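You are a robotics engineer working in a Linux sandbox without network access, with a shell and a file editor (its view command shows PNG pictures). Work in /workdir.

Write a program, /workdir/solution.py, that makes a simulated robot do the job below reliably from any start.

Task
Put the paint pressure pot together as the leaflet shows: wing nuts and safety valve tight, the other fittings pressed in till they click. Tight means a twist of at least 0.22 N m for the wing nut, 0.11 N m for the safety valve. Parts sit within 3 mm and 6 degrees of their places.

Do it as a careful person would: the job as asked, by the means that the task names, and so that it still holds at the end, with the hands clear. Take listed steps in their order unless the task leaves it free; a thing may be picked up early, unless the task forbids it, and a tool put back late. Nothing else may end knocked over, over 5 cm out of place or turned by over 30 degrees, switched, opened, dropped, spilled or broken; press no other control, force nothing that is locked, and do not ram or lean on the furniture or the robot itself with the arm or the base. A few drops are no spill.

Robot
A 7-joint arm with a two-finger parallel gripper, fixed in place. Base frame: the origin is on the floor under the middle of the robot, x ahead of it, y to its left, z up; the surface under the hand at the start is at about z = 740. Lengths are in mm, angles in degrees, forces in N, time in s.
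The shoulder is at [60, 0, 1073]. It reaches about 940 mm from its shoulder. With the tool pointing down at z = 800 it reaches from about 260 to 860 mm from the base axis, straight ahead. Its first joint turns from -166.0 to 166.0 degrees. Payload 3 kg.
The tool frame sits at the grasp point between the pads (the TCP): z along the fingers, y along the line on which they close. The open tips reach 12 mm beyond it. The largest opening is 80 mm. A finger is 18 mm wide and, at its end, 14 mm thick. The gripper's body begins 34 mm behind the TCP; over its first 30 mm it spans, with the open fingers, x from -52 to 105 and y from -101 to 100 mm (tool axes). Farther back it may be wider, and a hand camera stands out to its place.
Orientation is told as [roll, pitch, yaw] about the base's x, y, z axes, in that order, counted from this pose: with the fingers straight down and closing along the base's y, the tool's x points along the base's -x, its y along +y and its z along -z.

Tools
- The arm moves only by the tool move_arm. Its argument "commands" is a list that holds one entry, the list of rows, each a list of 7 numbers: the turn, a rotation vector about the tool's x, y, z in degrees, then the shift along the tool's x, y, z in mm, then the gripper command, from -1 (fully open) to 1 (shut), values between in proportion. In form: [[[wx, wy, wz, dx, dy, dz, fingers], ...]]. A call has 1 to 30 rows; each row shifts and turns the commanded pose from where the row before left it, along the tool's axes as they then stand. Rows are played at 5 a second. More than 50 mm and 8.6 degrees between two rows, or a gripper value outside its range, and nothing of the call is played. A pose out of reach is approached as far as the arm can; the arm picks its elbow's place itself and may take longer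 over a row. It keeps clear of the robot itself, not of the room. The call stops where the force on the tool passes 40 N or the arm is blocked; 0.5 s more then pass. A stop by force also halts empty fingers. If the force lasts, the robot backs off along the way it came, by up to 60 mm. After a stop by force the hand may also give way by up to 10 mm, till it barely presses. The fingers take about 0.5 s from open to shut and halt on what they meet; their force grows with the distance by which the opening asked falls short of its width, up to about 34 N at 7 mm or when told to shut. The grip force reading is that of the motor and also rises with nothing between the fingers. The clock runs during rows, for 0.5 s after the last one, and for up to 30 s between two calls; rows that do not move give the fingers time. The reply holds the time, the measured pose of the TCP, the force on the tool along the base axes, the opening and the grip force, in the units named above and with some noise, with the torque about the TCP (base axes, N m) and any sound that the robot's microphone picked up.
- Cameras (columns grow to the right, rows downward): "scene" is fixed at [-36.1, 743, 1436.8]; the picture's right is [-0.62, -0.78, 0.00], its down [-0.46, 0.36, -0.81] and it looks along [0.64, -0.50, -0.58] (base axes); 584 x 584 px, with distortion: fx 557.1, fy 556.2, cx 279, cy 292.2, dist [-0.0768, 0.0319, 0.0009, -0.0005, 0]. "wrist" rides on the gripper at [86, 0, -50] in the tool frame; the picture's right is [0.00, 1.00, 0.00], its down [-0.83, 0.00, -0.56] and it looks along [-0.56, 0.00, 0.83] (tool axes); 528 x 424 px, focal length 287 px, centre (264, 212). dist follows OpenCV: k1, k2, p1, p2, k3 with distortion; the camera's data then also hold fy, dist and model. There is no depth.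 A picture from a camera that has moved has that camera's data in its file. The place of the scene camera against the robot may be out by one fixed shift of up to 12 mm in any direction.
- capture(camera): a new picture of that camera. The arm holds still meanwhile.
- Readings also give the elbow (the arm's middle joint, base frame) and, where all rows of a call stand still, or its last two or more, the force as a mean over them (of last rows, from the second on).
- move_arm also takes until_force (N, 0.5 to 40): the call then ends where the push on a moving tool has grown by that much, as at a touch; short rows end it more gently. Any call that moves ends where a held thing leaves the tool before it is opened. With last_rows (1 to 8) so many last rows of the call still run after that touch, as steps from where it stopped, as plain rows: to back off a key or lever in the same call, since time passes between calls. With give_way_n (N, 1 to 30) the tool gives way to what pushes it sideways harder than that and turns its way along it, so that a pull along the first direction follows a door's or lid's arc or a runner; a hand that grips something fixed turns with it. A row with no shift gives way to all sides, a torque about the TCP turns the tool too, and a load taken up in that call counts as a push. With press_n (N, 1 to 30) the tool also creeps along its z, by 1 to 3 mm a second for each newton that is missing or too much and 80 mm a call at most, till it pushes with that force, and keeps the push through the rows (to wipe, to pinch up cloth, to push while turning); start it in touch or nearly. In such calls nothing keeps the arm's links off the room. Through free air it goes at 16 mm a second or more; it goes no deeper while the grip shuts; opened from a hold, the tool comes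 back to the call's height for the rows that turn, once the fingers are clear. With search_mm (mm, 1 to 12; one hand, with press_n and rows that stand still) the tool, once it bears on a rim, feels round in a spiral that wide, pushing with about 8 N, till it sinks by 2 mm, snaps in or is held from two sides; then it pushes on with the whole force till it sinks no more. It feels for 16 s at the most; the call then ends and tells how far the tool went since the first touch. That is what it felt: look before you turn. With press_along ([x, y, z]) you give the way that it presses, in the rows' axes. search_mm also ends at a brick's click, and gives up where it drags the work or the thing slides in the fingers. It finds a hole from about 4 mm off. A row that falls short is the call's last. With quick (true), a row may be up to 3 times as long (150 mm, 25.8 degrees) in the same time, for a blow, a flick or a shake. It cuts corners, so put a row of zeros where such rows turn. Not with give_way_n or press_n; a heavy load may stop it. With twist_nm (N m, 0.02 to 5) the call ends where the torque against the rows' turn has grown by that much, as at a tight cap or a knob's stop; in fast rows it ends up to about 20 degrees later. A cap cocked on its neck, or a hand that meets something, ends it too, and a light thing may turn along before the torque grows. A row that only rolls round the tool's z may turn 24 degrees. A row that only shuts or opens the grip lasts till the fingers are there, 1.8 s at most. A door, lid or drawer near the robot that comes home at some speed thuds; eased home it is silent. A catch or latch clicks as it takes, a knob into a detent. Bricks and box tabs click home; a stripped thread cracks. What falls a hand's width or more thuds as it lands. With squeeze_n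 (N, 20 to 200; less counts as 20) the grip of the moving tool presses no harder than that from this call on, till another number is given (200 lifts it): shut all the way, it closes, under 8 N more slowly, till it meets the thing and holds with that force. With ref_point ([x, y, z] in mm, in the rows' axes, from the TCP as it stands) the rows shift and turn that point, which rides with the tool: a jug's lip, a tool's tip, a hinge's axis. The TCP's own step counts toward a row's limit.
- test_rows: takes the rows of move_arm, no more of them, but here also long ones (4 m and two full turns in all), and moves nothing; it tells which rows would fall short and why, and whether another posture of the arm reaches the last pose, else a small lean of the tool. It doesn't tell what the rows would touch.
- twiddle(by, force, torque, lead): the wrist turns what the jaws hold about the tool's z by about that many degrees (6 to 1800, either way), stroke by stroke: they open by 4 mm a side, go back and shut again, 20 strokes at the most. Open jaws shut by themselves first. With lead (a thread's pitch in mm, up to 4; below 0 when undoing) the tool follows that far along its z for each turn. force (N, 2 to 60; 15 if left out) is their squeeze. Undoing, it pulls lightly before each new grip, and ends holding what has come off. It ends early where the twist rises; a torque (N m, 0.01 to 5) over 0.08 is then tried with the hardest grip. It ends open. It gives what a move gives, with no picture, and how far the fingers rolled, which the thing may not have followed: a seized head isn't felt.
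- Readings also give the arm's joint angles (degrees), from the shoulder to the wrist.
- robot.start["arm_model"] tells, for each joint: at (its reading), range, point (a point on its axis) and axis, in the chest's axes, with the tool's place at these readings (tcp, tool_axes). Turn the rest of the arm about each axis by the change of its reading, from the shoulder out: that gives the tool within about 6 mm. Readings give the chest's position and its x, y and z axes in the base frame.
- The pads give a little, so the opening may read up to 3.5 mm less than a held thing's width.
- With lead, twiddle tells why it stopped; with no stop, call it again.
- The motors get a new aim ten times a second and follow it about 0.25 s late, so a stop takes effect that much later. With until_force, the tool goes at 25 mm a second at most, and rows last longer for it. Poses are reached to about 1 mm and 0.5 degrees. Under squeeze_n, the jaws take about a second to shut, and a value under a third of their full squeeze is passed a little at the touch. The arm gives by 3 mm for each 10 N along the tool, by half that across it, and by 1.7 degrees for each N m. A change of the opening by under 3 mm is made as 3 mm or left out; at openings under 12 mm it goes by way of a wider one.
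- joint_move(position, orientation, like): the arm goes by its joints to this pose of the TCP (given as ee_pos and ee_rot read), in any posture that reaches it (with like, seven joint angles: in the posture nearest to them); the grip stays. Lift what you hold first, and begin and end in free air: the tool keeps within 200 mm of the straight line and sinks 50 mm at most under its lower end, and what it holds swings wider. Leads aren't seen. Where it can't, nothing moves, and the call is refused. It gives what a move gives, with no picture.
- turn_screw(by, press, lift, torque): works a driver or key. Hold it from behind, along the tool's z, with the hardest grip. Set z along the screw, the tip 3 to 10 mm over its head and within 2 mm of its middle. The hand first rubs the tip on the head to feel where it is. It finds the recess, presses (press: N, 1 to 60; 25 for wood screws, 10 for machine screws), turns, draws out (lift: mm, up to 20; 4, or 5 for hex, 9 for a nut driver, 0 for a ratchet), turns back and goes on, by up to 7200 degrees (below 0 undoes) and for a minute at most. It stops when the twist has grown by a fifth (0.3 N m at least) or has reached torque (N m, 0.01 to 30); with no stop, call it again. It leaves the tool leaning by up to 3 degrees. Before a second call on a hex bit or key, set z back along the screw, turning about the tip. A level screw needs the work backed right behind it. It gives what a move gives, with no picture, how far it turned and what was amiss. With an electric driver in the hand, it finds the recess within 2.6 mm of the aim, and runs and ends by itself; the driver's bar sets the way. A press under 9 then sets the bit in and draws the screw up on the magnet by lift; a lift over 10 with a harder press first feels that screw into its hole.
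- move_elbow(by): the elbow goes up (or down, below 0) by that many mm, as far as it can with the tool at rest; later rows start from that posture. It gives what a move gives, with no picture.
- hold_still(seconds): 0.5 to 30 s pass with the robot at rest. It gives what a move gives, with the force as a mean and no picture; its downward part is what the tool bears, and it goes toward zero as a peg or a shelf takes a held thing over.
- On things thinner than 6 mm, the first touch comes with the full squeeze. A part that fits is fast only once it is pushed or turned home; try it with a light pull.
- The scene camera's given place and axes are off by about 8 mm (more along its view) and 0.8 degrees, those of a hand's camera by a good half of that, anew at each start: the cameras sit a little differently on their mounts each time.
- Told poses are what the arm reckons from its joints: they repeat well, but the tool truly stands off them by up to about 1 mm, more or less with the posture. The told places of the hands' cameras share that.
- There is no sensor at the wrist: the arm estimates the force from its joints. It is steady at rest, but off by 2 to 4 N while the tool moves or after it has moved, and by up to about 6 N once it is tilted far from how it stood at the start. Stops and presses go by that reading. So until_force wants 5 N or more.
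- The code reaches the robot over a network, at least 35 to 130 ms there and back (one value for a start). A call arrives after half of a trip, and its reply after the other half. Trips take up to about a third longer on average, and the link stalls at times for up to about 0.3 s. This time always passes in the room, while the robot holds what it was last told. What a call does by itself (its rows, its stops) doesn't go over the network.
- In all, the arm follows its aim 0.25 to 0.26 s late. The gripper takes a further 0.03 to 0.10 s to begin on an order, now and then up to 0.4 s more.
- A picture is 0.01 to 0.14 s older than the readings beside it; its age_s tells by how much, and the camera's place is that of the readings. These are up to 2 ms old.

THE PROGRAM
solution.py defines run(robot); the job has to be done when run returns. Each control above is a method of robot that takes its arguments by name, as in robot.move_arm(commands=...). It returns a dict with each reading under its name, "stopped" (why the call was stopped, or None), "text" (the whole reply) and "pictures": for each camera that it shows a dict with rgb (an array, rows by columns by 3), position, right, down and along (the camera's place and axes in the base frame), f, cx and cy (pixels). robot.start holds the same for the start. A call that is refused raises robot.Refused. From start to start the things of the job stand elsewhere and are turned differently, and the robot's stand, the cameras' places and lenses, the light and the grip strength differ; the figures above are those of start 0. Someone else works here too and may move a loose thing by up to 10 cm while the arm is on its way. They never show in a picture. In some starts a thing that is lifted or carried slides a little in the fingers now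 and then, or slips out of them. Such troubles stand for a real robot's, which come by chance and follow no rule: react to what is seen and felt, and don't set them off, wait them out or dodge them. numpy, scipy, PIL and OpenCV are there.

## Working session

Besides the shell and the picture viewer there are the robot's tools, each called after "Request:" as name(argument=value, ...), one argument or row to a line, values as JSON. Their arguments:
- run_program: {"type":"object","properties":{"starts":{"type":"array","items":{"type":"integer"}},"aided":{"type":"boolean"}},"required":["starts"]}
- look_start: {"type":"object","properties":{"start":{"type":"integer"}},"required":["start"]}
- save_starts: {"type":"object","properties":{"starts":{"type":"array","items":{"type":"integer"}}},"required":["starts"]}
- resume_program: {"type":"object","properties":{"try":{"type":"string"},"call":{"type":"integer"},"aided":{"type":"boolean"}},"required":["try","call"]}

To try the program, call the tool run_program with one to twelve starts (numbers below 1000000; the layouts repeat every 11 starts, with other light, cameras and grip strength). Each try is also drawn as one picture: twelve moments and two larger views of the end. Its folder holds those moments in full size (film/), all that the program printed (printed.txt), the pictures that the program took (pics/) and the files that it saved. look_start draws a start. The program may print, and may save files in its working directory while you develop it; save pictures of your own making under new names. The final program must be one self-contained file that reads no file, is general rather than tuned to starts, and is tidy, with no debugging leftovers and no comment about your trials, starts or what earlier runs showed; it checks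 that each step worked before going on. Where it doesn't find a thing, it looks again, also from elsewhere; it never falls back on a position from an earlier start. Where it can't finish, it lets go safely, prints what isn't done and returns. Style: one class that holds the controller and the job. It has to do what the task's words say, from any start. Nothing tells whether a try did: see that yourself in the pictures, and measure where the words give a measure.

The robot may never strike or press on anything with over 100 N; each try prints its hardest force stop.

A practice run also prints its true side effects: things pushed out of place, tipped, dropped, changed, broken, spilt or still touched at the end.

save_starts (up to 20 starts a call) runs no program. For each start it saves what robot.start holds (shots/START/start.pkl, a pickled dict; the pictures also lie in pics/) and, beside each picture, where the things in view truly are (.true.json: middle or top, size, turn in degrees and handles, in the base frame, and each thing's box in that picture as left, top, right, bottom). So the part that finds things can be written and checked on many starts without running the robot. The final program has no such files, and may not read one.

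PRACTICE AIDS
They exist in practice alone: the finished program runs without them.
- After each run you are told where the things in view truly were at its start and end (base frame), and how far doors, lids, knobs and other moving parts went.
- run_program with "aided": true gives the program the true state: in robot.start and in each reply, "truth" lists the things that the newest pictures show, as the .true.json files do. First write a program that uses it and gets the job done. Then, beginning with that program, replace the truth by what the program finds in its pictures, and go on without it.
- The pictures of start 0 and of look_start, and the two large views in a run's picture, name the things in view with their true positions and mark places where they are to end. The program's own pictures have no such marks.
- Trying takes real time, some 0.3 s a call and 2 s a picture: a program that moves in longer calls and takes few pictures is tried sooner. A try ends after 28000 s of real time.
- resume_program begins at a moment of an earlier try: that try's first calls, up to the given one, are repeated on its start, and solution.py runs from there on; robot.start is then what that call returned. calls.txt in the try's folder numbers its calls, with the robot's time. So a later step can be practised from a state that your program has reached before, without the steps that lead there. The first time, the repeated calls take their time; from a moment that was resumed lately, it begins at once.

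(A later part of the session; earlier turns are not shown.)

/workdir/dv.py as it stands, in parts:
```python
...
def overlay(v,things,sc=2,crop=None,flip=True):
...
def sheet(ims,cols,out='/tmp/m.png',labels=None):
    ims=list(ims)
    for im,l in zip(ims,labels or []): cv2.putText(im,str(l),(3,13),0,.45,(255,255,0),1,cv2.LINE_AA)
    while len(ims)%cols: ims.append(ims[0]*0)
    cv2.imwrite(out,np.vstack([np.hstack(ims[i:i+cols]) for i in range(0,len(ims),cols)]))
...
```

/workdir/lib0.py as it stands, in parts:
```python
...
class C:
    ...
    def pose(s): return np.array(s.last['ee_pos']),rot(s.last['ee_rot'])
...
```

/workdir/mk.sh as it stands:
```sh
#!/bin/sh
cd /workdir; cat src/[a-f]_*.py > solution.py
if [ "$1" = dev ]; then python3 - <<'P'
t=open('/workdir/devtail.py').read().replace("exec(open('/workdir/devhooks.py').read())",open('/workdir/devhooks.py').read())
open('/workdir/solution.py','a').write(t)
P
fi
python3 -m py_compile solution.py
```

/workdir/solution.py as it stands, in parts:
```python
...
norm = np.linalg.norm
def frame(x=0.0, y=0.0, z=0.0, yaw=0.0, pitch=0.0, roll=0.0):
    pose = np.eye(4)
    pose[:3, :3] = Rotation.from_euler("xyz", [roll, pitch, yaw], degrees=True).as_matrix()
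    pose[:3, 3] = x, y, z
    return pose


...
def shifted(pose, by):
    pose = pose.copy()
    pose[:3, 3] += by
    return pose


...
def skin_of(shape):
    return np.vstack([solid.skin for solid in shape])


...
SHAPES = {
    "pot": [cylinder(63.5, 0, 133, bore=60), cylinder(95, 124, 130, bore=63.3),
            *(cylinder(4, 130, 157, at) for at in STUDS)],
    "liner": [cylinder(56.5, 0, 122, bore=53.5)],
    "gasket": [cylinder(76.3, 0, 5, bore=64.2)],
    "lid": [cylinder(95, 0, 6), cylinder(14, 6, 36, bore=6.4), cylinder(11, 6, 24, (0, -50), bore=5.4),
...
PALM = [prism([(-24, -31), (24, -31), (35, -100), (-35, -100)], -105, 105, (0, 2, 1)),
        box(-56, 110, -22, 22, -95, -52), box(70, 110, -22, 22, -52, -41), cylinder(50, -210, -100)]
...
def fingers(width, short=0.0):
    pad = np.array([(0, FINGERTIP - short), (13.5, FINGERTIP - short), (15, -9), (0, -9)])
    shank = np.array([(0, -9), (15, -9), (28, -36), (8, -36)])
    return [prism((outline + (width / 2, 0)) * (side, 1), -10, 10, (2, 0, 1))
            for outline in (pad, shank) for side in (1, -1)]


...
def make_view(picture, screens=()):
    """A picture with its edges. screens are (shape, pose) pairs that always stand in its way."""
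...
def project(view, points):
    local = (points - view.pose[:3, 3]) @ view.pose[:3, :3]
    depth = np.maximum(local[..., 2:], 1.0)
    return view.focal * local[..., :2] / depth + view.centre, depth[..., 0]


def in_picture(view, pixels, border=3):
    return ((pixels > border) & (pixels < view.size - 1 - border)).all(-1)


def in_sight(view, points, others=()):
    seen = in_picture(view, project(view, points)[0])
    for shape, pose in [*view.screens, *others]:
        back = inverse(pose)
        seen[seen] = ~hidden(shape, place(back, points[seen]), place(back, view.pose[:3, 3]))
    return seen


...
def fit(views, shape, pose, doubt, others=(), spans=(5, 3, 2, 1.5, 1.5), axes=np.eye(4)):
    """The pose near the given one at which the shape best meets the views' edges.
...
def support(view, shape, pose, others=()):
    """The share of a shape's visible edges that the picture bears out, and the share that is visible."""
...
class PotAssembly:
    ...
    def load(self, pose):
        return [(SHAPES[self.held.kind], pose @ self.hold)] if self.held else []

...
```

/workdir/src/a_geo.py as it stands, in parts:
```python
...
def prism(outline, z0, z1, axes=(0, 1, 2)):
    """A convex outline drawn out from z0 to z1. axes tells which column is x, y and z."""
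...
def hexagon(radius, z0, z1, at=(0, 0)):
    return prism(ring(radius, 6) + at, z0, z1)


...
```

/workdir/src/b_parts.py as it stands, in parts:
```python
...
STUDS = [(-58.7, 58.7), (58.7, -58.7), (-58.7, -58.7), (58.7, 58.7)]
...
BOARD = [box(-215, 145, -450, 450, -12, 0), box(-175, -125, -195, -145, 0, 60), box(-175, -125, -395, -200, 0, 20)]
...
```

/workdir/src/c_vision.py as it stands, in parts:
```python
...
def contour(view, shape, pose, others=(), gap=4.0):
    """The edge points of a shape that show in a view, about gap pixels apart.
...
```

Request:
run_program(
  starts=[0,1,2,3,4,5,17,7,19,9,10],
  aided=true,
)

```text
start 0: the program ran to its end; ended at 105 s after 51 calls; force stops 0; side effects: none; picture: runs/019_start0/film.png
truly, at the start (base frame, mm): pot liner middle [776.0, -227.0, 813.0], turned 46.0 degrees; lid gasket middle [746.0, -55.0, 766.0], turned -90.0 degrees; pot lid middle [721.0, 385.0, 782.0], turned -90.0 degrees; wing nut middle [496.0, 532.0, 760.0], turned -108.0 degrees; wing nut middle [507.0, 453.0, 760.0], turned -92.0 degrees; wing nut middle [572.0, 449.0, 760.0], turned 73.0 degrees; wing nut middle [483.0, 608.0, 748.0], turned 17.0 degrees; pickup tube middle [556.0, -25.0, 837.0], turned -90.0 degrees; air regulator middle [556.0, -90.0, 789.0], turned -90.0 degrees; regulator knob middle [635.0, -45.0, 763.0], turned 84.0 degrees; pressure gauge middle [493.0, -212.0, 773.0], turned -177.0 degrees; safety valve middle [556.0, -225.0, 785.0], turned -90.0 degrees; pressure pot middle [706.0, 145.0, 831.0], turned -90.0 degrees
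truly, at the end (base frame, mm): pot liner middle [776.0, -227.0, 813.0], turned 46.0 degrees; lid gasket middle [746.0, -55.0, 766.0], turned -90.0 degrees; pot lid middle [721.0, 385.0, 782.0], turned -90.0 degrees; wing nut middle [496.0, 532.0, 760.0], turned -108.0 degrees; wing nut middle [507.0, 453.0, 760.0], turned -92.0 degrees; wing nut middle [572.0, 449.0, 760.0], turned 73.0 degrees; wing nut middle [483.0, 608.0, 748.0], turned 17.0 degrees; pickup tube middle [556.0, -25.0, 837.0], turned -90.0 degrees; air regulator middle [556.0, -90.0, 789.0], turned -90.0 degrees; regulator knob middle [635.0, -45.0, 763.0], turned 84.0 degrees; pressure gauge middle [493.0, -212.0, 773.0], turned -177.0 degrees; safety valve middle [556.0, -225.0, 785.0], turned -90.0 degrees; blue tester pot middle [731.0, 882.0, 774.0], turned 0.0 degrees
[2] board [710.2 141.2 752. ] t0.0 y-0.3 ERR [ 4.2 -3.8 -0.5] (true t0 y-90.0)
[16] pot [704.4 145.4 752. ] t0.0 y0.0 ERR [-1.6  0.4 -0.5] (true t0 y-90.0) mount [ 3.9 -2.  -4.2] [0.13, 0.38, -0.15] [0.66, 0.63, 0.6, 0.63, 0.62, 0.6, 0.59]
[16] STATE cal t 33.6 cpu 9
[35] close safety valve [556.0, -225.0, 785.0]
[37] close pressure gauge [493.0, -212.0, 773.0]
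[39] close air regulator [556.0, -90.0, 789.0]
[41] close regulator knob [635.0, -45.0, 763.0]
[43] close wing nut [572.0, 449.0, 760.0]
[45] close wing nut [507.0, 453.0, 760.0]
[47] close wing nut [496.0, 532.0, 760.0]
[50] close wing nut [483.0, 608.0, 748.0]
[51] STATE end t 104.9 cpu 10

start 1: the program ran to its end; ended at 107 s after 50 calls; force stops 0; side effects: none; picture: runs/019_start1/film.png
truly, at the start (base frame, mm): pot liner middle [704.0, -323.0, 813.0], turned -51.0 degrees; lid gasket middle [746.0, -105.0, 766.0], turned -90.0 degrees; pot lid middle [721.0, 335.0, 782.0], turned -90.0 degrees; wing nut middle [637.0, 458.0, 760.0], turned 15.0 degrees; wing nut middle [588.0, 400.0, 760.0], turned 95.0 degrees; wing nut middle [576.0, 355.0, 760.0], turned 9.0 degrees; wing nut middle [545.0, 166.0, 760.0], turned -14.0 degrees; pickup tube middle [556.0, -75.0, 837.0], turned -90.0 degrees; air regulator middle [556.0, -140.0, 789.0], turned -90.0 degrees; regulator knob middle [477.0, 59.0, 758.0], turned -180.0 degrees; pressure gauge middle [497.0, -148.0, 773.0], turned 61.0 degrees; safety valve middle [556.0, -275.0, 785.0], turned -90.0 degrees
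truly, at the end (base frame, mm): pot liner middle [704.0, -323.0, 813.0], turned -51.0 degrees; lid gasket middle [746.0, -105.0, 766.0], turned -90.0 degrees; pot lid middle [721.0, 335.0, 782.0], turned -90.0 degrees; wing nut middle [637.0, 458.0, 760.0], turned 15.0 degrees; wing nut middle [588.0, 400.0, 760.0], turned 95.0 degrees; wing nut middle [576.0, 355.0, 760.0], turned 9.0 degrees; pickup tube middle [556.0, -75.0, 837.0], turned -90.0 degrees; air regulator middle [556.0, -140.0, 789.0], turned -90.0 degrees; regulator knob middle [477.0, 59.0, 758.0], turned -180.0 degrees; pressure gauge middle [497.0, -148.0, 773.0], turned 61.0 degrees; safety valve middle [556.0, -275.0, 785.0], turned -90.0 degrees; pressure pot middle [706.0, 95.0, 831.0], turned -90.0 degrees; blue tester pot middle [731.0, 832.0, 774.0], turned 0.0 degrees
[2] board [712.6  94.3 752. ] t0.0 y-0.1 ERR [ 6.6 -0.7 -0.5] (true t0 y-90.0)
[16] pot [704.8  95.2 752. ] t0.0 y0.0 ERR [-1.2  0.2 -0.5] (true t0 y-90.0) mount [  1.4  -0.7 -10.1] [0.24, 0.18, -0.08] [0.68, 0.6, 0.67, 0.62, 0.63, 0.64, 0.61]
[16] STATE cal t 36.9 cpu 11
[35] close safety valve [556.0, -275.0, 785.0]
[37] close pressure gauge [497.0, -148.0, 773.0]
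[39] close air regulator [556.0, -140.0, 789.0]
[41] close regulator knob [477.0, 59.0, 758.0]
[43] close wing nut [545.0, 166.0, 760.0]
[45] close wing nut [576.0, 355.0, 760.0]
[47] close wing nut [588.0, 400.0, 760.0]
[49] close wing nut [637.0, 458.0, 760.0]
[50] STATE end t 106.8 cpu 12

start 2: the program ran to its end; ended at 97 s after 50 calls; force stops 0; side effects: none; picture: runs/019_start2/film.png
truly, at the start (base frame, mm): pot liner middle [778.0, -345.0, 813.0], turned -48.0 degrees; lid gasket middle [796.0, -155.0, 766.0], turned -90.0 degrees; pot lid middle [771.0, 285.0, 782.0], turned -90.0 degrees; wing nut middle [547.0, 423.0, 760.0], turned -126.0 degrees; wing nut middle [558.0, 339.0, 760.0], turned 68.0 degrees; wing nut middle [633.0, 383.0, 760.0], turned 101.0 degrees; wing nut middle [536.0, 503.0, 750.0], turned 115.0 degrees; pickup tube middle [606.0, -125.0, 837.0], turned -90.0 degrees; air regulator middle [606.0, -190.0, 789.0], turned -90.0 degrees; regulator knob middle [543.0, 151.0, 763.0], turned 174.0 degrees; pressure gauge middle [573.0, -64.0, 773.0], turned -153.0 degrees; safety valve middle [606.0, -325.0, 785.0], turned -90.0 degrees
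truly, at the end (base frame, mm): pot liner middle [778.0, -345.0, 813.0], turned -48.0 degrees; lid gasket middle [796.0, -155.0, 766.0], turned -90.0 degrees; pot lid middle [771.0, 285.0, 782.0], turned -90.0 degrees; wing nut middle [547.0, 423.0, 760.0], turned -126.0 degrees; wing nut middle [558.0, 339.0, 760.0], turned 68.0 degrees; wing nut middle [633.0, 383.0, 760.0], turned 101.0 degrees; wing nut middle [536.0, 503.0, 750.0], turned 115.0 degrees; pickup tube middle [606.0, -125.0, 837.0], turned -90.0 degrees; air regulator middle [606.0, -190.0, 789.0], turned -90.0 degrees; regulator knob middle [543.0, 151.0, 763.0], turned 174.0 degrees; pressure gauge middle [573.0, -64.0, 773.0], turned -153.0 degrees; safety valve middle [606.0, -325.0, 785.0], turned -90.0 degrees; blue tester pot middle [781.0, 782.0, 774.0], turned 0.0 degrees
[2] board [759.2  47.2 752. ] t0.0 y0.1 ERR [ 3.2  2.2 -0.5] (true t0 y-90.0)
[16] pot [757.   44.7 752. ] t0.0 y0.2 ERR [ 1.  -0.3 -0.5] (true t0 y-90.0) mount [-3.1 -0.4 -1.7] [0.14, 0.13, 0.02] [0.52, 0.5, 0.52, 0.45, 0.49, 0.48, 0.47]
[16] STATE cal t 32.7 cpu 9
[35] close safety valve [606.0, -325.0, 785.0]
[37] close air regulator [606.0, -190.0, 789.0]
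[39] close pressure gauge [573.0, -64.0, 773.0]
[41] close regulator knob [543.0, 151.0, 763.0]
[43] close wing nut [558.0, 339.0, 760.0]
[45] close wing nut [633.0, 383.0, 760.0]
[47] close wing nut [547.0, 423.0, 760.0]
[49] close wing nut [536.0, 503.0, 750.0]
[50] STATE end t 97.3 cpu 9

start 3: the program ran to its end; ended at 103 s after 50 calls; force stops 0; side effects: none; picture: runs/019_start3/film.png
truly, at the start (base frame, mm): pot liner middle [783.0, -254.0, 813.0], turned 149.0 degrees; lid gasket middle [746.0, -55.0, 766.0], turned -90.0 degrees; pot lid middle [721.0, 385.0, 782.0], turned -90.0 degrees; wing nut middle [538.0, 501.0, 760.0], turned -105.0 degrees; wing nut middle [595.0, 537.0, 760.0], turned 95.0 degrees; wing nut middle [575.0, 414.0, 760.0], turned 118.0 degrees; wing nut middle [500.0, 251.0, 760.0], turned 16.0 degrees; pickup tube middle [556.0, -25.0, 837.0], turned -90.0 degrees; air regulator middle [556.0, -90.0, 789.0], turned -90.0 degrees; regulator knob middle [565.0, 357.0, 763.0], turned -62.0 degrees; pressure gauge middle [483.0, -171.0, 761.0], turned -109.0 degrees; safety valve middle [556.0, -225.0, 785.0], turned -90.0 degrees; pressure pot middle [706.0, 145.0, 831.0], turned -90.0 degrees; paint pot board middle [671.0, 145.0, 776.0], turned -90.0 degrees
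truly, at the end (base frame, mm): pot liner middle [783.0, -254.0, 813.0], turned 149.0 degrees; lid gasket middle [746.0, -55.0, 766.0], turned -90.0 degrees; pot lid middle [721.0, 385.0, 782.0], turned -90.0 degrees; wing nut middle [538.0, 501.0, 760.0], turned -105.0 degrees; wing nut middle [595.0, 537.0, 760.0], turned 95.0 degrees; wing nut middle [575.0, 414.0, 760.0], turned 118.0 degrees; wing nut middle [500.0, 251.0, 760.0], turned 16.0 degrees; pickup tube middle [556.0, -25.0, 837.0], turned -90.0 degrees; air regulator middle [556.0, -90.0, 789.0], turned -90.0 degrees; regulator knob middle [565.0, 357.0, 763.0], turned -62.0 degrees; pressure gauge middle [483.0, -171.0, 761.0], turned -109.0 degrees; safety valve middle [556.0, -225.0, 785.0], turned -90.0 degrees; blue tester pot middle [731.0, 882.0, 774.0], turned 0.0 degrees; pressure pot middle [706.0, 145.0, 831.0], turned -90.0 degrees
[2] board [701.5 141.6 752. ] t0.0 y0.3 ERR [-4.5 -3.4 -0.5] (true t0 y-90.0)
[16] pot [704.5 145.  752. ] t0.0 y0.0 ERR [-1.5 -0.  -0.5] (true t0 y-90.0) mount [ 6.4  3.1 -4.9] [-0.47, -0.59, -0.02] [0.51, 0.53, 0.46, 0.52, 0.48, 0.46, 0.52]
[16] STATE cal t 33.0 cpu 10
[35] close safety valve [556.0, -225.0, 785.0]
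[37] close pressure gauge [483.0, -171.0, 761.0]
[39] close air regulator [556.0, -90.0, 789.0]
[41] close wing nut [500.0, 251.0, 760.0]
[43] close regulator knob [565.0, 357.0, 763.0]
[45] close wing nut [575.0, 414.0, 760.0]
[47] close wing nut [538.0, 501.0, 760.0]
[49] close wing nut [595.0, 537.0, 760.0]
[50] STATE end t 102.6 cpu 10

start 4: the program ran to its end; ended at 98 s after 51 calls; force stops 0; side effects: none; picture: runs/019_start4/film.png
truly, at the start (base frame, mm): pot liner middle [849.0, -303.0, 813.0], turned 78.0 degrees; lid gasket middle [796.0, -55.0, 766.0], turned -90.0 degrees; pot lid middle [771.0, 385.0, 782.0], turned -90.0 degrees; wing nut middle [645.0, 534.0, 760.0], turned -61.0 degrees; wing nut middle [555.0, 485.0, 760.0], turned -165.0 degrees; wing nut middle [628.0, 438.0, 760.0], turned 35.0 degrees; wing nut middle [568.0, 76.0, 760.0], turned -83.0 degrees; pickup tube middle [606.0, -25.0, 837.0], turned -90.0 degrees; air regulator middle [606.0, -90.0, 789.0], turned -90.0 degrees; regulator knob middle [546.0, 345.0, 763.0], turned 51.0 degrees; pressure gauge middle [696.0, -264.0, 773.0], turned 149.0 degrees; safety valve middle [606.0, -225.0, 785.0], turned -90.0 degrees; pressure pot middle [756.0, 145.0, 831.0], turned -90.0 degrees
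truly, at the end (base frame, mm): pot liner middle [849.0, -303.0, 813.0], turned 78.0 degrees; lid gasket middle [796.0, -55.0, 766.0], turned -90.0 degrees; pot lid middle [771.0, 385.0, 782.0], turned -90.0 degrees; wing nut middle [709.0, 511.0, 760.0], turned -82.0 degrees; wing nut middle [557.0, 485.0, 760.0], turned -165.0 degrees; wing nut middle [630.0, 440.0, 760.0], turned 35.0 degrees; pickup tube middle [606.0, -25.0, 837.0], turned -90.0 degrees; regulator knob middle [546.0, 345.0, 763.0], turned 51.0 degrees; pressure gauge middle [696.0, -264.0, 773.0], turned 149.0 degrees; blue tester pot middle [781.0, 882.0, 774.0], turned 0.0 degrees; leaflet middle [1042.0, 433.0, 873.0], turned -89.0 degrees; pressure pot middle [756.0, 145.0, 831.0], turned -90.0 degrees
[2] board [750.5 144.6 752. ] t0.0 y0.6 ERR [-5.5 -0.4 -0.5] (true t0 y-90.0)
[16] pot [756.  144.6 752. ] t0.0 y0.0 ERR [ 0.  -0.4 -0.5] (true t0 y-90.0) mount [-1.7  0.4  7.1] [-0.16, -0.15, 0.66] [0.53, 0.51, 0.52, 0.45, 0.45, 0.41, 0.48]
[16] STATE cal t 34.7 cpu 11
[35] close pressure gauge [696.0, -264.0, 773.0]
[37] close safety valve [606.0, -225.0, 785.0]
[39] close air regulator [606.0, -90.0, 789.0]
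[41] close wing nut [568.0, 76.0, 760.0]
[43] close regulator knob [546.0, 345.0, 763.0]
[45] close wing nut [628.0, 438.0, 760.0]
[48] close wing nut [555.0, 485.0, 760.0]
[50] close wing nut [645.0, 534.0, 760.0]
[51] STATE end t 97.7 cpu 12

start 5: the program ran to its end; ended at 112 s after 52 calls; force stops 0; side effects: none; picture: runs/019_start5/film.png
truly, at the start (base frame, mm): pot liner middle [795.0, 401.0, 813.0], turned -52.0 degrees; lid gasket middle [602.0, 453.0, 766.0], turned -45.0 degrees; pot lid middle [273.0, 747.0, 782.0], turned -45.0 degrees; wing nut middle [100.0, 796.0, 760.0], turned -105.0 degrees; wing nut middle [69.0, 714.0, 760.0], turned 62.0 degrees; wing nut middle [113.0, 622.0, 760.0], turned -43.0 degrees; wing nut middle [272.0, 445.0, 760.0], turned -6.0 degrees; pickup tube middle [446.0, 340.0, 837.0], turned -45.0 degrees; air regulator middle [492.0, 294.0, 789.0], turned -45.0 degrees; regulator knob middle [467.0, 238.0, 763.0], turned 122.0 degrees; pressure gauge middle [692.0, 176.0, 761.0], turned -128.0 degrees; safety valve middle [588.0, 199.0, 785.0], turned -45.0 degrees
truly, at the end (base frame, mm): pot liner middle [795.0, 401.0, 813.0], turned -52.0 degrees; lid gasket middle [602.0, 453.0, 766.0], turned -45.0 degrees; pot lid middle [273.0, 747.0, 782.0], turned -45.0 degrees; wing nut middle [100.0, 796.0, 760.0], turned -105.0 degrees; wing nut middle [69.0, 714.0, 760.0], turned 62.0 degrees; wing nut middle [113.0, 622.0, 760.0], turned -43.0 degrees; wing nut middle [272.0, 445.0, 760.0], turned -6.0 degrees; air regulator middle [492.0, 294.0, 789.0], turned -45.0 degrees; regulator knob middle [467.0, 238.0, 763.0], turned 122.0 degrees; pressure pot middle [432.0, 566.0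, 831.0], turned -45.0 degrees
[2] board [431.5 566.  752. ] t0.0 y45.3 ERR [-0.5  0.  -0.5] (true t0 y-45.0)
[16] pot [432.5 567.1 752. ] t0.0 y45.2 ERR [ 0.5  1.1 -0.5] (true t0 y-45.0) mount [ 0.7  3.4 -6.2] [-0.35, -0.17, 0.17] [0.61, 0.61, 0.57, 0.56, 0.54, 0.56, 0.58]
[16] STATE cal t 36.4 cpu 10
[36] close pressure gauge [692.0, 176.0, 761.0]
[39] close safety valve [588.0, 199.0, 785.0]
[41] close regulator knob [467.0, 238.0, 763.0]
[43] close air regulator [492.0, 294.0, 789.0]
[45] close wing nut [272.0, 445.0, 760.0]
[47] close wing nut [113.0, 622.0, 760.0]
[49] close wing nut [69.0, 714.0, 760.0]
[51] close wing nut [100.0, 796.0, 760.0]
[52] STATE end t 111.5 cpu 11

start 17: the program ran to its end; ended at 98 s after 50 calls; force stops 0; side effects: none; picture: runs/019_start17/film.png
truly, at the start (base frame, mm): pot liner middle [782.0, -279.0, 813.0], turned -11.0 degrees; lid gasket middle [746.0, -105.0, 766.0], turned -90.0 degrees; pot lid middle [721.0, 335.0, 782.0], turned -90.0 degrees; wing nut middle [600.0, 478.0, 760.0], turned 160.0 degrees; wing nut middle [529.0, 516.0, 760.0], turned -10.0 degrees; wing nut middle [536.0, 345.0, 763.0], turned 0.0 degrees; wing nut middle [492.0, 249.0, 760.0], turned 179.0 degrees; pickup tube middle [556.0, -75.0, 837.0], turned -90.0 degrees; air regulator middle [556.0, -140.0, 789.0], turned -90.0 degrees; regulator knob middle [503.0, 175.0, 763.0], turned -88.0 degrees; pressure gauge middle [538.0, 16.0, 773.0], turned 90.0 degrees; safety valve middle [556.0, -275.0, 785.0], turned -90.0 degrees; pressure pot middle [706.0, 95.0, 831.0], turned -90.0 degrees; paint pot board middle [671.0, 95.0, 776.0], turned -90.0 degrees
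truly, at the end (base frame, mm): pot liner middle [782.0, -279.0, 813.0], turned -11.0 degrees; lid gasket middle [746.0, -105.0, 766.0], turned -90.0 degrees; pot lid middle [721.0, 335.0, 782.0], turned -90.0 degrees; wing nut middle [600.0, 478.0, 760.0], turned 160.0 degrees; wing nut middle [529.0, 516.0, 760.0], turned -10.0 degrees; wing nut middle [536.0, 345.0, 763.0], turned 0.0 degrees; wing nut middle [492.0, 249.0, 760.0], turned 179.0 degrees; pickup tube middle [556.0, -75.0, 837.0], turned -90.0 degrees; air regulator middle [556.0, -140.0, 789.0], turned -90.0 degrees; regulator knob middle [503.0, 175.0, 763.0], turned -88.0 degrees; pressure gauge middle [538.0, 16.0, 773.0], turned 90.0 degrees; safety valve middle [556.0, -275.0, 785.0], turned -90.0 degrees; blue tester pot middle [731.0, 832.0, 774.0], turned 0.0 degrees
[2] board [703.8  93.3 752. ] t0.0 y-0.7 ERR [-2.2 -1.7 -0.5] (true t0 y-90.0)
[16] pot [706.8  95.1 752. ] t0.0 y0.1 ERR [ 0.8  0.1 -0.5] (true t0 y-90.0) mount [ 0.7 -0.7  2.8] [-0.26, 0.42, -0.69] [0.55, 0.55, 0.57, 0.52, 0.51, 0.51, 0.54]
[16] STATE cal t 34.2 cpu 10
[35] close safety valve [556.0, -275.0, 785.0]
[37] close air regulator [556.0, -140.0, 789.0]
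[39] close pressure gauge [538.0, 16.0, 773.0]
[41] close regulator knob [503.0, 175.0, 763.0]
[43] close wing nut [492.0, 249.0, 760.0]
[45] close wing nut [536.0, 345.0, 763.0]
[47] close wing nut [600.0, 478.0, 760.0]
[49] close wing nut [529.0, 516.0, 760.0]
[50] STATE end t 98.2 cpu 11

start 7: the program ran to its end; ended at 105 s after 51 calls; force stops 0; side effects: none; picture: runs/019_start7/film.png
truly, at the start (base frame, mm): pot liner middle [760.0, -343.0, 813.0], turned 28.0 degrees; lid gasket middle [696.0, -105.0, 766.0], turned -90.0 degrees; pot lid middle [671.0, 335.0, 782.0], turned -90.0 degrees; wing nut middle [464.0, 465.0, 760.0], turned -76.0 degrees; wing nut middle [578.0, 503.0, 760.0], turned -94.0 degrees; wing nut middle [539.0, 481.0, 760.0], turned 99.0 degrees; wing nut middle [432.0, 54.0, 749.0], turned 103.0 degrees; pickup tube middle [506.0, -75.0, 837.0], turned -90.0 degrees; air regulator middle [506.0, -140.0, 789.0], turned -90.0 degrees; regulator knob middle [522.0, 243.0, 763.0], turned -98.0 degrees; pressure gauge middle [572.0, -79.0, 773.0], turned -167.0 degrees; safety valve middle [506.0, -275.0, 785.0], turned -90.0 degrees
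truly, at the end (base frame, mm): pot liner middle [760.0, -343.0, 813.0], turned 28.0 degrees; lid gasket middle [696.0, -105.0, 766.0], turned -90.0 degrees; pot lid middle [671.0, 335.0, 782.0], turned -90.0 degrees; wing nut middle [464.0, 465.0, 760.0], turned -76.0 degrees; wing nut middle [578.0, 503.0, 760.0], turned -94.0 degrees; wing nut middle [539.0, 481.0, 760.0], turned 99.0 degrees; wing nut middle [432.0, 54.0, 749.0], turned 103.0 degrees; pickup tube middle [506.0, -75.0, 837.0], turned -90.0 degrees; air regulator middle [506.0, -140.0, 789.0], turned -90.0 degrees; regulator knob middle [522.0, 243.0, 763.0], turned -98.0 degrees; pressure gauge middle [572.0, -79.0, 773.0], turned -167.0 degrees; safety valve middle [506.0, -275.0, 785.0], turned -90.0 degrees; blue tester pot middle [681.0, 832.0, 774.0], turned 0.0 degrees
[2] board [653.1  91.9 752. ] t0.0 y-0.1 ERR [-2.9 -3.1 -0.5] (true t0 y-90.0)
[16] pot [655.6  94.5 752. ] t0.0 y0.2 ERR [-0.4 -0.5 -0.5] (true t0 y-90.0) mount [2.  0.9 4.2] [0.01, 0.2, -0.12] [0.51, 0.49, 0.48, 0.46, 0.43, 0.41, 0.48]
[16] STATE cal t 36.0 cpu 11
[35] close safety valve [506.0, -275.0, 785.0]
[37] close air regulator [506.0, -140.0, 789.0]
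[39] close pressure gauge [572.0, -79.0, 773.0]
[41] close wing nut [432.0, 54.0, 749.0]
[44] close regulator knob [522.0, 243.0, 763.0]
[46] close wing nut [464.0, 465.0, 760.0]
[48] close wing nut [539.0, 481.0, 760.0]
[50] close wing nut [578.0, 503.0, 760.0]
[51] STATE end t 105.3 cpu 12

start 19: the program ran to its end; ended at 96 s after 43 calls; force stops 0; side effects: none; picture: runs/019_start19/film.png
truly, at the start (base frame, mm): pot liner middle [728.0, 199.0, 810.0], turned 2.0 degrees; lid gasket middle [531.0, 383.0, 766.0], turned -45.0 degrees; pot lid middle [202.0, 676.0, 782.0], turned -45.0 degrees; wing nut middle [90.0, 778.0, 760.0], turned 18.0 degrees; wing nut middle [-20.0, 613.0, 760.0], turned -31.0 degrees; wing nut middle [1.0, 710.0, 760.0], turned -39.0 degrees; wing nut middle [319.0, 324.0, 760.0], turned 171.0 degrees; pickup tube middle [375.0, 269.0, 837.0], turned -45.0 degrees; air regulator middle [421.0, 223.0, 789.0], turned -45.0 degrees; regulator knob middle [94.0, 479.0, 763.0], turned 165.0 degrees; pressure gauge middle [330.0, 208.0, 761.0], turned -38.0 degrees; safety valve middle [517.0, 128.0, 785.0], turned -45.0 degrees
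truly, at the end (base frame, mm): pot liner middle [728.0, 199.0, 810.0], turned 2.0 degrees; lid gasket middle [531.0, 383.0, 766.0], turned -45.0 degrees; pot lid middle [202.0, 676.0, 782.0], turned -45.0 degrees; wing nut middle [90.0, 778.0, 760.0], turned 18.0 degrees; wing nut middle [-20.0, 613.0, 760.0], turned -31.0 degrees; wing nut middle [1.0, 710.0, 760.0], turned -39.0 degrees; wing nut middle [319.0, 324.0, 760.0], turned 171.0 degrees; pickup tube middle [375.0, 269.0, 837.0], turned -45.0 degrees; air regulator middle [421.0, 223.0, 789.0], turned -45.0 degrees; regulator knob middle [94.0, 479.0, 763.0], turned 165.0 degrees; pressure gauge middle [330.0, 208.0, 761.0], turned -38.0 degrees; safety valve middle [517.0, 128.0, 785.0], turned -45.0 degrees; paint pot board middle [337.0, 471.0, 776.0], turned -45.0 degrees; pressure pot middle [361.0, 496.0, 831.0], turned -45.0 degrees
6] STATE cal t 38.0 cpu 12
[35] close safety valve [517.0, 128.0, 785.0]
[37] close air regulator [421.0, 223.0, 789.0]
[39] close pressure gauge [330.0, 208.0, 761.0]
[41] close wing nut [319.0, 324.0, 760.0]
[43] close regulator knob [94.0, 479.0, 763.0]
Traceback (most recent call last):
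  File "solution.py", line 716, in run
    try: job.dev_run()
         ~~~~~~~~~~~^^
  File "solution.py", line 704, in dev_run
    p=s.overhead(t['centre'],t['centre'][2]+H[t['name']],np.random.default_rng(int(t['centre'][0])).uniform(-60,150))
                                                         ~~~~~~~~~~~~~~~~~~~~~^^^^^^^^^^^^^^^^^^^^^
  File "numpy/random/_generator.pyx", line 5082, in numpy.random._generator.default_rng
  File "numpy/random/_pcg64.pyx", line 123, in numpy.random._pcg64.PCG64.__init__
  File "numpy/random/bit_generator.pyx", line 535, in numpy.random.bit_generator.BitGenerator.__init__
  File "numpy/random/bit_generator.pyx", line 315, in numpy.random.bit_generator.SeedSequence.__init__
  File "numpy/random/bit_generator.pyx", line 389, in numpy.random.bit_generator.SeedSequence.get_assembled_entropy
  File "numpy/random/bit_generator.pyx", line 140, in numpy.random.bit_generator._coerce_to_uint32_array
  File "numpy/random/bit_generator.pyx", line 70, in numpy.random.bit_generator._int_to_uint32_array
ValueError: expected non-negative integer
Traceback (most recent call last):
  File "solution.py", line 716, in run
    try: job.dev_run()
         ~~~~~~~~~~~^^
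  File "solution.py", line 704, in dev_run
    p=s.overhead(t['centre'],t['centre'][2]+H[t['name']],np.random.default_rng(int(t['centre'][0])).uniform(-60,150))
                                                         ~~~~~~~~~~~~~~~~~~~~~^^^^^^^^^^^^^^^^^^^^^
  File "numpy/random/_generator.pyx", line 5082, in numpy.random._generator.default_rng
  File "numpy/random/_pcg64.pyx", line 123, in numpy.random._pcg64.PCG64.__init__
  File "numpy/random/bit_generator.pyx", line 535, in numpy.random.bit_generator.BitGenerator.__init__
  File "numpy/random/bit_generator.pyx", line 315, in numpy.random.bit_generator.SeedSequence.__init__
  File "numpy/random/bit_generator.pyx", line 389, in numpy.random.bit_generator.SeedSequence.get_assembled_entropy
  File "numpy/random/bit_generator.pyx", line 140, in numpy.random.bit_generator._coerce_to_uint32_array
  File "numpy/random/bit_generator.pyx", line 70, in numpy.random.bit_generator._int_to_uint32_array
ValueError: expected non-negative integer

start 9: the program ran to its end; ended at 102 s after 50 calls; force stops 0; side effects: none; picture: runs/019_start9/film.png
truly, at the start (base frame, mm): pot liner middle [686.0, -330.0, 809.0], turned -133.0 degrees; lid gasket middle [696.0, -55.0, 766.0], turned -90.0 degrees; pot lid middle [671.0, 385.0, 782.0], turned -90.0 degrees; wing nut middle [532.0, 418.0, 760.0], turned -100.0 degrees; wing nut middle [545.0, 540.0, 760.0], turned -171.0 degrees; wing nut middle [471.0, 552.0, 760.0], turned -3.0 degrees; wing nut middle [455.0, 293.0, 760.0], turned 86.0 degrees; pickup tube middle [506.0, -25.0, 837.0], turned -90.0 degrees; air regulator middle [506.0, -90.0, 789.0], turned -90.0 degrees; regulator knob middle [533.0, 277.0, 763.0], turned -84.0 degrees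; pressure gauge middle [428.0, -38.0, 761.0], turned -65.0 degrees; safety valve middle [506.0, -225.0, 785.0], turned -90.0 degrees
truly, at the end (base frame, mm): pot liner middle [686.0, -330.0, 809.0], turned -133.0 degrees; lid gasket middle [696.0, -55.0, 766.0], turned -90.0 degrees; pot lid middle [671.0, 385.0, 782.0], turned -90.0 degrees; wing nut middle [532.0, 418.0, 760.0], turned -100.0 degrees; wing nut middle [545.0, 540.0, 760.0], turned -171.0 degrees; wing nut middle [471.0, 552.0, 760.0], turned -3.0 degrees; wing nut middle [455.0, 293.0, 760.0], turned 86.0 degrees; pickup tube middle [506.0, -25.0, 837.0], turned -90.0 degrees; air regulator middle [506.0, -90.0, 789.0], turned -90.0 degrees; regulator knob middle [533.0, 277.0, 763.0], turned -84.0 degrees; pressure gauge middle [428.0, -38.0, 761.0], turned -65.0 degrees; safety valve middle [506.0, -225.0, 785.0], turned -90.0 degrees
[2] board [660.  142.4 752. ] t0.0 y0.0 ERR [ 4.  -2.6 -0.5] (true t0 y-90.0)
[16] pot [655.7 143.9 752. ] t0.0 y-0.0 ERR [-0.3 -1.1 -0.5] (true t0 y-90.0) mount [ 1.3  2.5 -5.8] [0.32, 0.1, 0.21] [0.61, 0.59, 0.59, 0.6, 0.58, 0.6, 0.57]
[16] STATE cal t 38.3 cpu 12
[35] close safety valve [506.0, -225.0, 785.0]
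[37] close air regulator [506.0, -90.0, 789.0]
[39] close pressure gauge [428.0, -38.0, 761.0]
[41] close regulator knob [533.0, 277.0, 763.0]
[43] close wing nut [455.0, 293.0, 760.0]
[45] close wing nut [532.0, 418.0, 760.0]
[47] close wing nut [545.0, 540.0, 760.0]
[49] close wing nut [471.0, 552.0, 760.0]
[50] STATE end t 102.2 cpu 13

start 10: the program ran to its end; ended at 99 s after 50 calls; force stops 0; side effects: none; picture: runs/019_start10/film.png
truly, at the start (base frame, mm): pot liner middle [816.0, -305.0, 813.0], turned -109.0 degrees; lid gasket middle [846.0, -105.0, 766.0], turned -90.0 degrees; pot lid middle [821.0, 335.0, 782.0], turned -90.0 degrees; wing nut middle [664.0, 398.0, 760.0], turned 174.0 degrees; wing nut middle [704.0, 458.0, 760.0], turned -3.0 degrees; wing nut middle [634.0, 507.0, 760.0], turned 128.0 degrees; wing nut middle [652.0, 207.0, 760.0], turned 170.0 degrees; pickup tube middle [656.0, -75.0, 837.0], turned -90.0 degrees; air regulator middle [656.0, -140.0, 789.0], turned -90.0 degrees; regulator knob middle [631.0, 61.0, 763.0], turned -24.0 degrees; pressure gauge middle [654.0, -331.0, 773.0], turned -60.0 degrees; safety valve middle [656.0, -275.0, 785.0], turned -90.0 degrees
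truly, at the end (base frame, mm): pot liner middle [816.0, -305.0, 813.0], turned -109.0 degrees; lid gasket middle [846.0, -105.0, 766.0], turned -90.0 degrees; pot lid middle [821.0, 335.0, 782.0], turned -90.0 degrees; wing nut middle [697.0, 358.0, 760.0], turned -171.0 degrees; wing nut middle [707.0, 457.0, 760.0], turned -3.0 degrees; wing nut middle [636.0, 505.0, 760.0], turned 128.0 degrees; wing nut middle [655.0, 207.0, 760.0], turned 170.0 degrees; regulator knob middle [631.0, 61.0, 763.0], turned -24.0 degrees; blue tester pot middle [831.0, 832.0, 774.0], turned 0.0 degrees
[2] board [814.   93.5 752. ] t0.0 y-0.1 ERR [ 8.  -1.5 -0.5] (true t0 y-90.0)
[16] pot [806.9  96.5 752. ] t0.0 y0.1 ERR [ 0.9  1.5 -0.5] (true t0 y-90.0) mount [ 3.7 -0.7 -5.3] [0.46, 0.09, -0.09] [0.56, 0.59, 0.56, 0.56, 0.59, 0.58, 0.55]
[16] STATE cal t 34.4 cpu 9
[35] close pressure gauge [654.0, -331.0, 773.0]
[37] close safety valve [656.0, -275.0, 785.0]
[39] close air regulator [656.0, -140.0, 789.0]
[41] close regulator knob [631.0, 61.0, 763.0]
[43] close wing nut [652.0, 207.0, 760.0]
[45] close wing nut [664.0, 398.0, 760.0]
[47] close wing nut [704.0, 458.0, 760.0]
[49] close wing nut [634.0, 507.0, 760.0]
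[50] STATE end t 99.0 cpu 10
```

```bash
cd /workdir
cat >> dv.py <<'E'
NAMES = dict(pot='pressure pot', liner='pot liner', gasket='lid gasket', lid='pot lid', nut='wing nut', valve='safety valve',
             tube='pickup tube', gauge='pressure gauge', regulator='air regulator', knob='regulator knob')
def lv(f,mount=None):
    p=pickle.load(open(f,'rb')); v=make_view(p); v.p=p; v.pose=v.told@(p['mount'] if mount is None else mount); v.name=f.split('/')[-2][4:]+'/'+f[-8:-4]; v.n=int(f[-8:-4])
    v.tool=np.eye(4); v.tool[:3,3],v.tool[:3,:3]=p['pose']; v.opening=p['opening']; v.truth=p['truth'] or []
    v.screens=[(fingers(round(v.opening)-2),v.tool),(PALM[:1],v.tool)]; return v
def dataset(run):
    fs=sorted(glob.glob(run+'/v0*.pkl')); last=pickle.load(open(fs[-1],'rb'))
    return [lv(f,last['mount']) for f in fs],last['board']
def truepose(kind,t):
    P=skin_of(SHAPES[kind]); m=(P.min(0)+P.max(0))/2
    R=frame(yaw=t['yaw']+(0 if kind=='nut' else 90),roll=t['tilt'] if kind=='nut' else 0)
    return shifted(R,np.array(t['centre'])-R[:3,:3]@m)
def plain(v,c,h,sc):
    return overlay(v,[],sc,(c,h))
E
cat > t6.py <<'E'
from dv import *
ims=[];lab=[]
for run in ['019_start0','019_start17']:
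  V,B=dataset('runs/'+run)
  for kind in ['valve','regulator','gauge','knob','tube','nut']:
    best=[]
    for v in V:
        for t in v.truth:
            if t['name']==NAMES[kind]:
                c=np.array(t['centre'])+(0,0,55*(kind=='tube'))
                if in_picture(v,project(v,c)[0],50) and in_sight(v,c[None])[0]: best.append((norm(c-v.pose[:3,3]),v,t,c))
    d,v,t,c=min(best,key=lambda b:b[0])
    T=truepose(kind,t); T=fit([v],SHAPES[kind],T,(2,2,.3,.2,.2,5)); sc=d/287*5
    ims+=[plain(v,c,165,sc),overlay(v,[(SHAPES[kind],T)],sc,(c,165))]; lab+=[kind,'%.2f'%support(v,SHAPES[kind],T)[0]]
sheet(ims,6,labels=lab)
E
python3 t6.py
```

```text
(no output)
```

View /tmp/m.png

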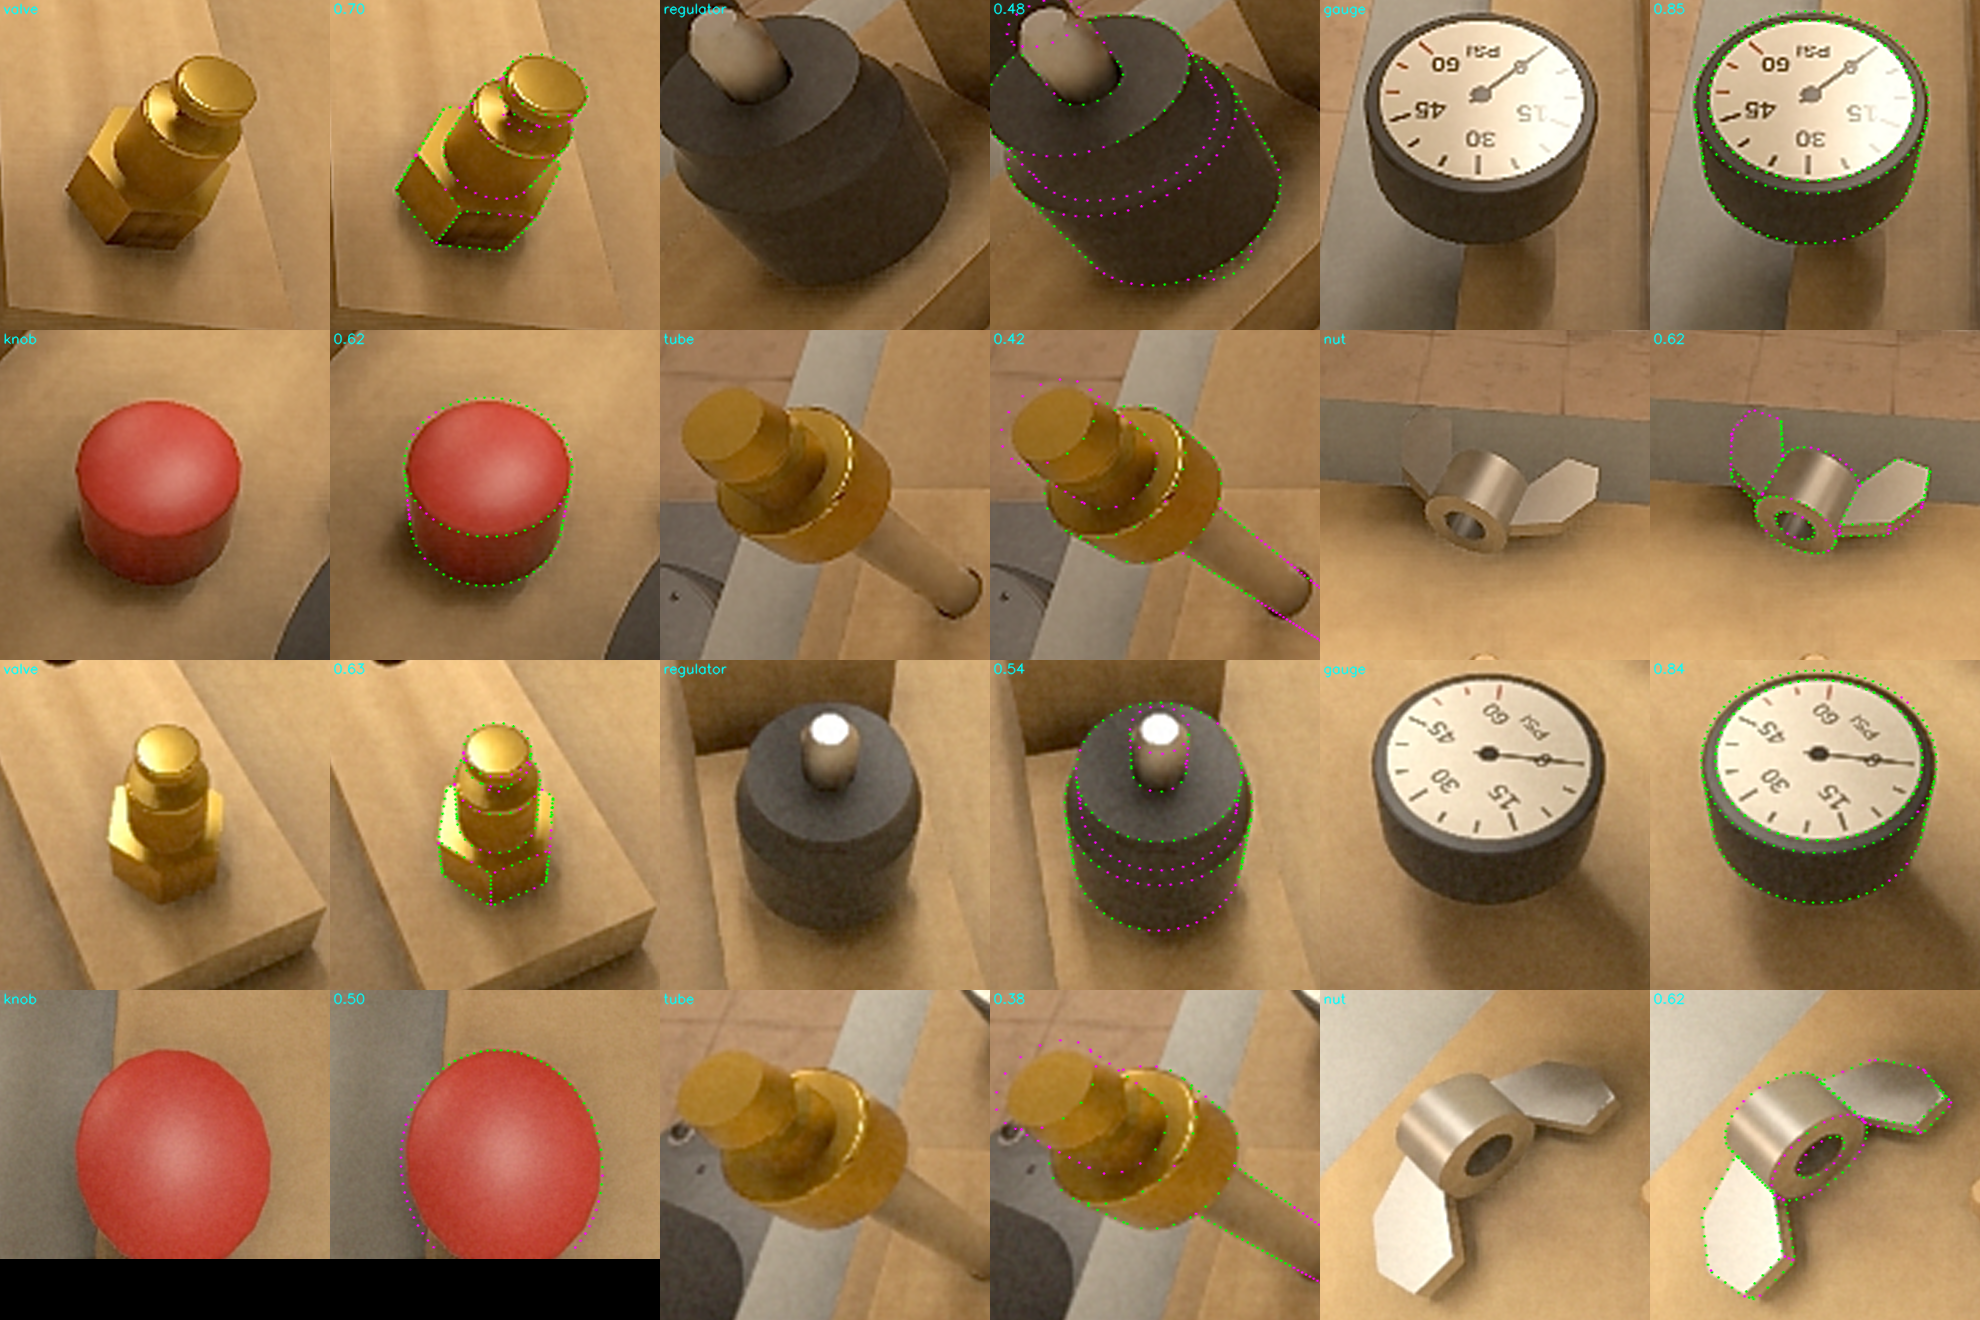

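```bash
cd /workdir; cat > shapefit.py <<'E'
from dv import *
C=cylinder
MODELS={
 'pot':(lambda p:[C(p[0],0,p[1],bore=p[2]),C(p[3],p[4],p[5],bore=p[0]-.2),*(C(p[6],130,p[7],np.array(at)*p[8]/58.7) for at in STUDS),C(p[9],0,p[10])],[63.5,133,60,95,124,130,4,157,58.7,63.6,5]),
 'liner':(lambda p:[C(p[0],0,p[1],bore=p[2],top=p[3])],[56.5,122,53.5,56.5]),
 'gasket':(lambda p:[C(p[0],0,p[2],bore=p[1])],[76.3,64.2,5]),
 'lid':(lambda p:[C(p[0],0,p[1]),C(p[2],6,p[3],bore=p[4]),C(p[5],6,p[6],(0,p[7]),bore=p[8]),C(p[9],6,p[10],(0,p[11]),bore=p[12]),hexagon(p[13],6,p[14],(p[15],0)),C(p[16],p[14]-.1,p[14],(p[15],0)),*(C(p[17],p[1]-.1,p[1],at) for at in STUDS)],[95,6,14,36,6.4,11,24,-50,5.4,12,18,46,5.6,11.5,19,-50,5.5,4.8]),
 'nut':(lambda p:[C(p[0],0,p[1],bore=p[2])]+[prism(np.array([(8.3,p[3]),(p[4],p[5]),(p[6],p[7]),(p[8],p[9]),(p[10],p[11]),(8.3,p[12])])*(s,1),-p[13],p[13],(0,2,1)) for s in(1,-1)],[8.5,13,4.1,2.5,17,6.5,21,15,20,22.3,13,22.3,13,1.7]),
 'valve':(lambda p:[C(5,2,11),hexagon(p[0],p[1],p[2]),C(p[3],p[2],p[4]),C(3,p[4],p[6]),C(p[5],p[6],p[7])],[12.7,11,25,8,39,6,45,48]),
 'tube':(lambda p:[C(p[0],0,p[1]),C(p[2],p[1],p[3]),C(p[4],p[3],p[5]),C(p[6],p[5],p[7],top=p[8])],[5,134,11,150,5.5,163,6.5,171,5]),
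 'gauge':(lambda p:[C(5,0,p[0]),C(p[1],p[0],p[2]),C(p[3],p[4]-.1,p[4])],[25,21,41,18.5,42]),
 'regulator':(lambda p:[C(6,0,p[0]),C(p[1],p[0],p[2]),C(p[1],p[2],p[3],top=p[4]),C(p[5],p[3],p[6]),C(p[5],p[6],p[7],top=p[8])],[18,18,43,50,15,5,59,62,3]),
 'knob':(lambda p:[C(p[0],0,p[1],top=p[2])],[16,20,15.5]),
}
Z={'pot':752,'gasket':764,'lid':764,'valve':761,'tube':752,'regulator':758}
D=[dataset(r) for r in sorted(glob.glob('runs/019_*'))]
for kind in sys.argv[1:]:
    make,p=MODELS[kind]; p=np.array(p,float); I=[]
    for V,B in D:
        oth=[(BOARD,B)]+([(SHAPES['pot'],B)] if kind!='pot' else [])
        seen=[]
        for v in V:
            for t in v.truth:
                if t['name']==NAMES[kind] and t['tilt'] in (0,90):
                    T=truepose(kind,t); d=norm(np.array(t['centre'])-v.pose[:3,3])
                    if d>(215 if kind in('nut',) else 270 if kind in ('knob','gauge','valve','regulator','tube') else 380) or contour(v,SHAPES[kind],T,oth)[2]<(.55 if kind in('tube','regulator','valve') else .8): continue
                    if kind=='nut' and t['foot_top_z'][1]-t['foot_top_z'][0]>18: continue
                    if kind!='nut': T[2,3]=Z.get(kind,t['foot_top_z'][0])
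                    for s in seen:
                        if s.c==t['centre']: s.V.append((d,v)); break
                    else: seen.append(Record(c=t['centre'],V=[(d,v)],T=T,oth=oth))
        for s in seen: s.V=[v for d,v in sorted(s.V,key=lambda a:a[0])[:3 if kind!='pot' else 7]]; s.T0=s.T
        I+=seen if kind!='pot' else seen[:1]
    if kind=='pot': I=I[::2]
    def score(p):
        sh=make(p); return np.mean([support(v,sh,s.T,s.oth)[0] for s in I for v in s.V])
    for step in (.8,.4,.25,.15):
        for s in I: s.T=fit(s.V,make(p),s.T,(2,2,1,2,2,3) if kind=='nut' else (2,2,.01,.01,.01,2),s.oth)
        best=score(p)
        for k in range(len(p)):
            for sg in (1,-1):
                moved=False
                for _ in range(4):
                    q=p.copy(); q[k]+=sg*step; sc=score(q)
                    if sc>best: best,p,moved=sc,q,True
                    else: break
                if moved: break
    print(kind,len(I),sum(len(s.V) for s in I),'%.3f'%best,p.round(1).tolist(),flush=True)
E
(timeout 570 python3 shapefit.py pot liner gasket knob gauge valve > /tmp/a.txt 2>&1 &) ; timeout 570 python3 shapefit.py nut tube regulator lid; cat /tmp/a.txt
```

```text
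nut 34 72 0.612 [8.4, 12.2, 4.1, 2.4, 17.2, 6.9, 21.2, 15.2, 19.6, 22.0, 13.0, 22.2, 13.2, 1.8]
tube 11 26 0.611 [4.7, 134.7, 10.8, 150.6, 6.1, 163.8, 6.5, 171.0, 5.4]
regulator 11 26 0.626 [18.1, 17.8, 40.2, 50.2, 15.0, 5.0, 59.2, 62.4, 3.0]
lid 11 23 0.830 [95.4, 5.6, 14.0, 35.6, 5.9, 10.8, 23.2, -50.0, 5.0, 11.6, 17.6, 45.8, 5.2, 10.3, 18.3, -50.0, 4.8, 4.0]
pot 6 42 0.659 [62.8, 133.1, 59.8, 95.0, 125.3, 130.2, 3.9, 156.8, 58.7, 62.0, 5.0]
liner 6 9 0.782 [56.4, 122.4, 53.1, 56.5]
gasket 11 19 0.796 [75.9, 64.6, 5.0]
knob 10 16 0.791 [15.6, 20.2, 15.5]
gauge 11 17 0.831 [24.4, 20.8, 41.7, 18.2, 42.3]
valve 11 16 0.599 [12.4, 11.0, 24.8, 7.8, 39.6, 5.8, 44.8, 47.8]
```

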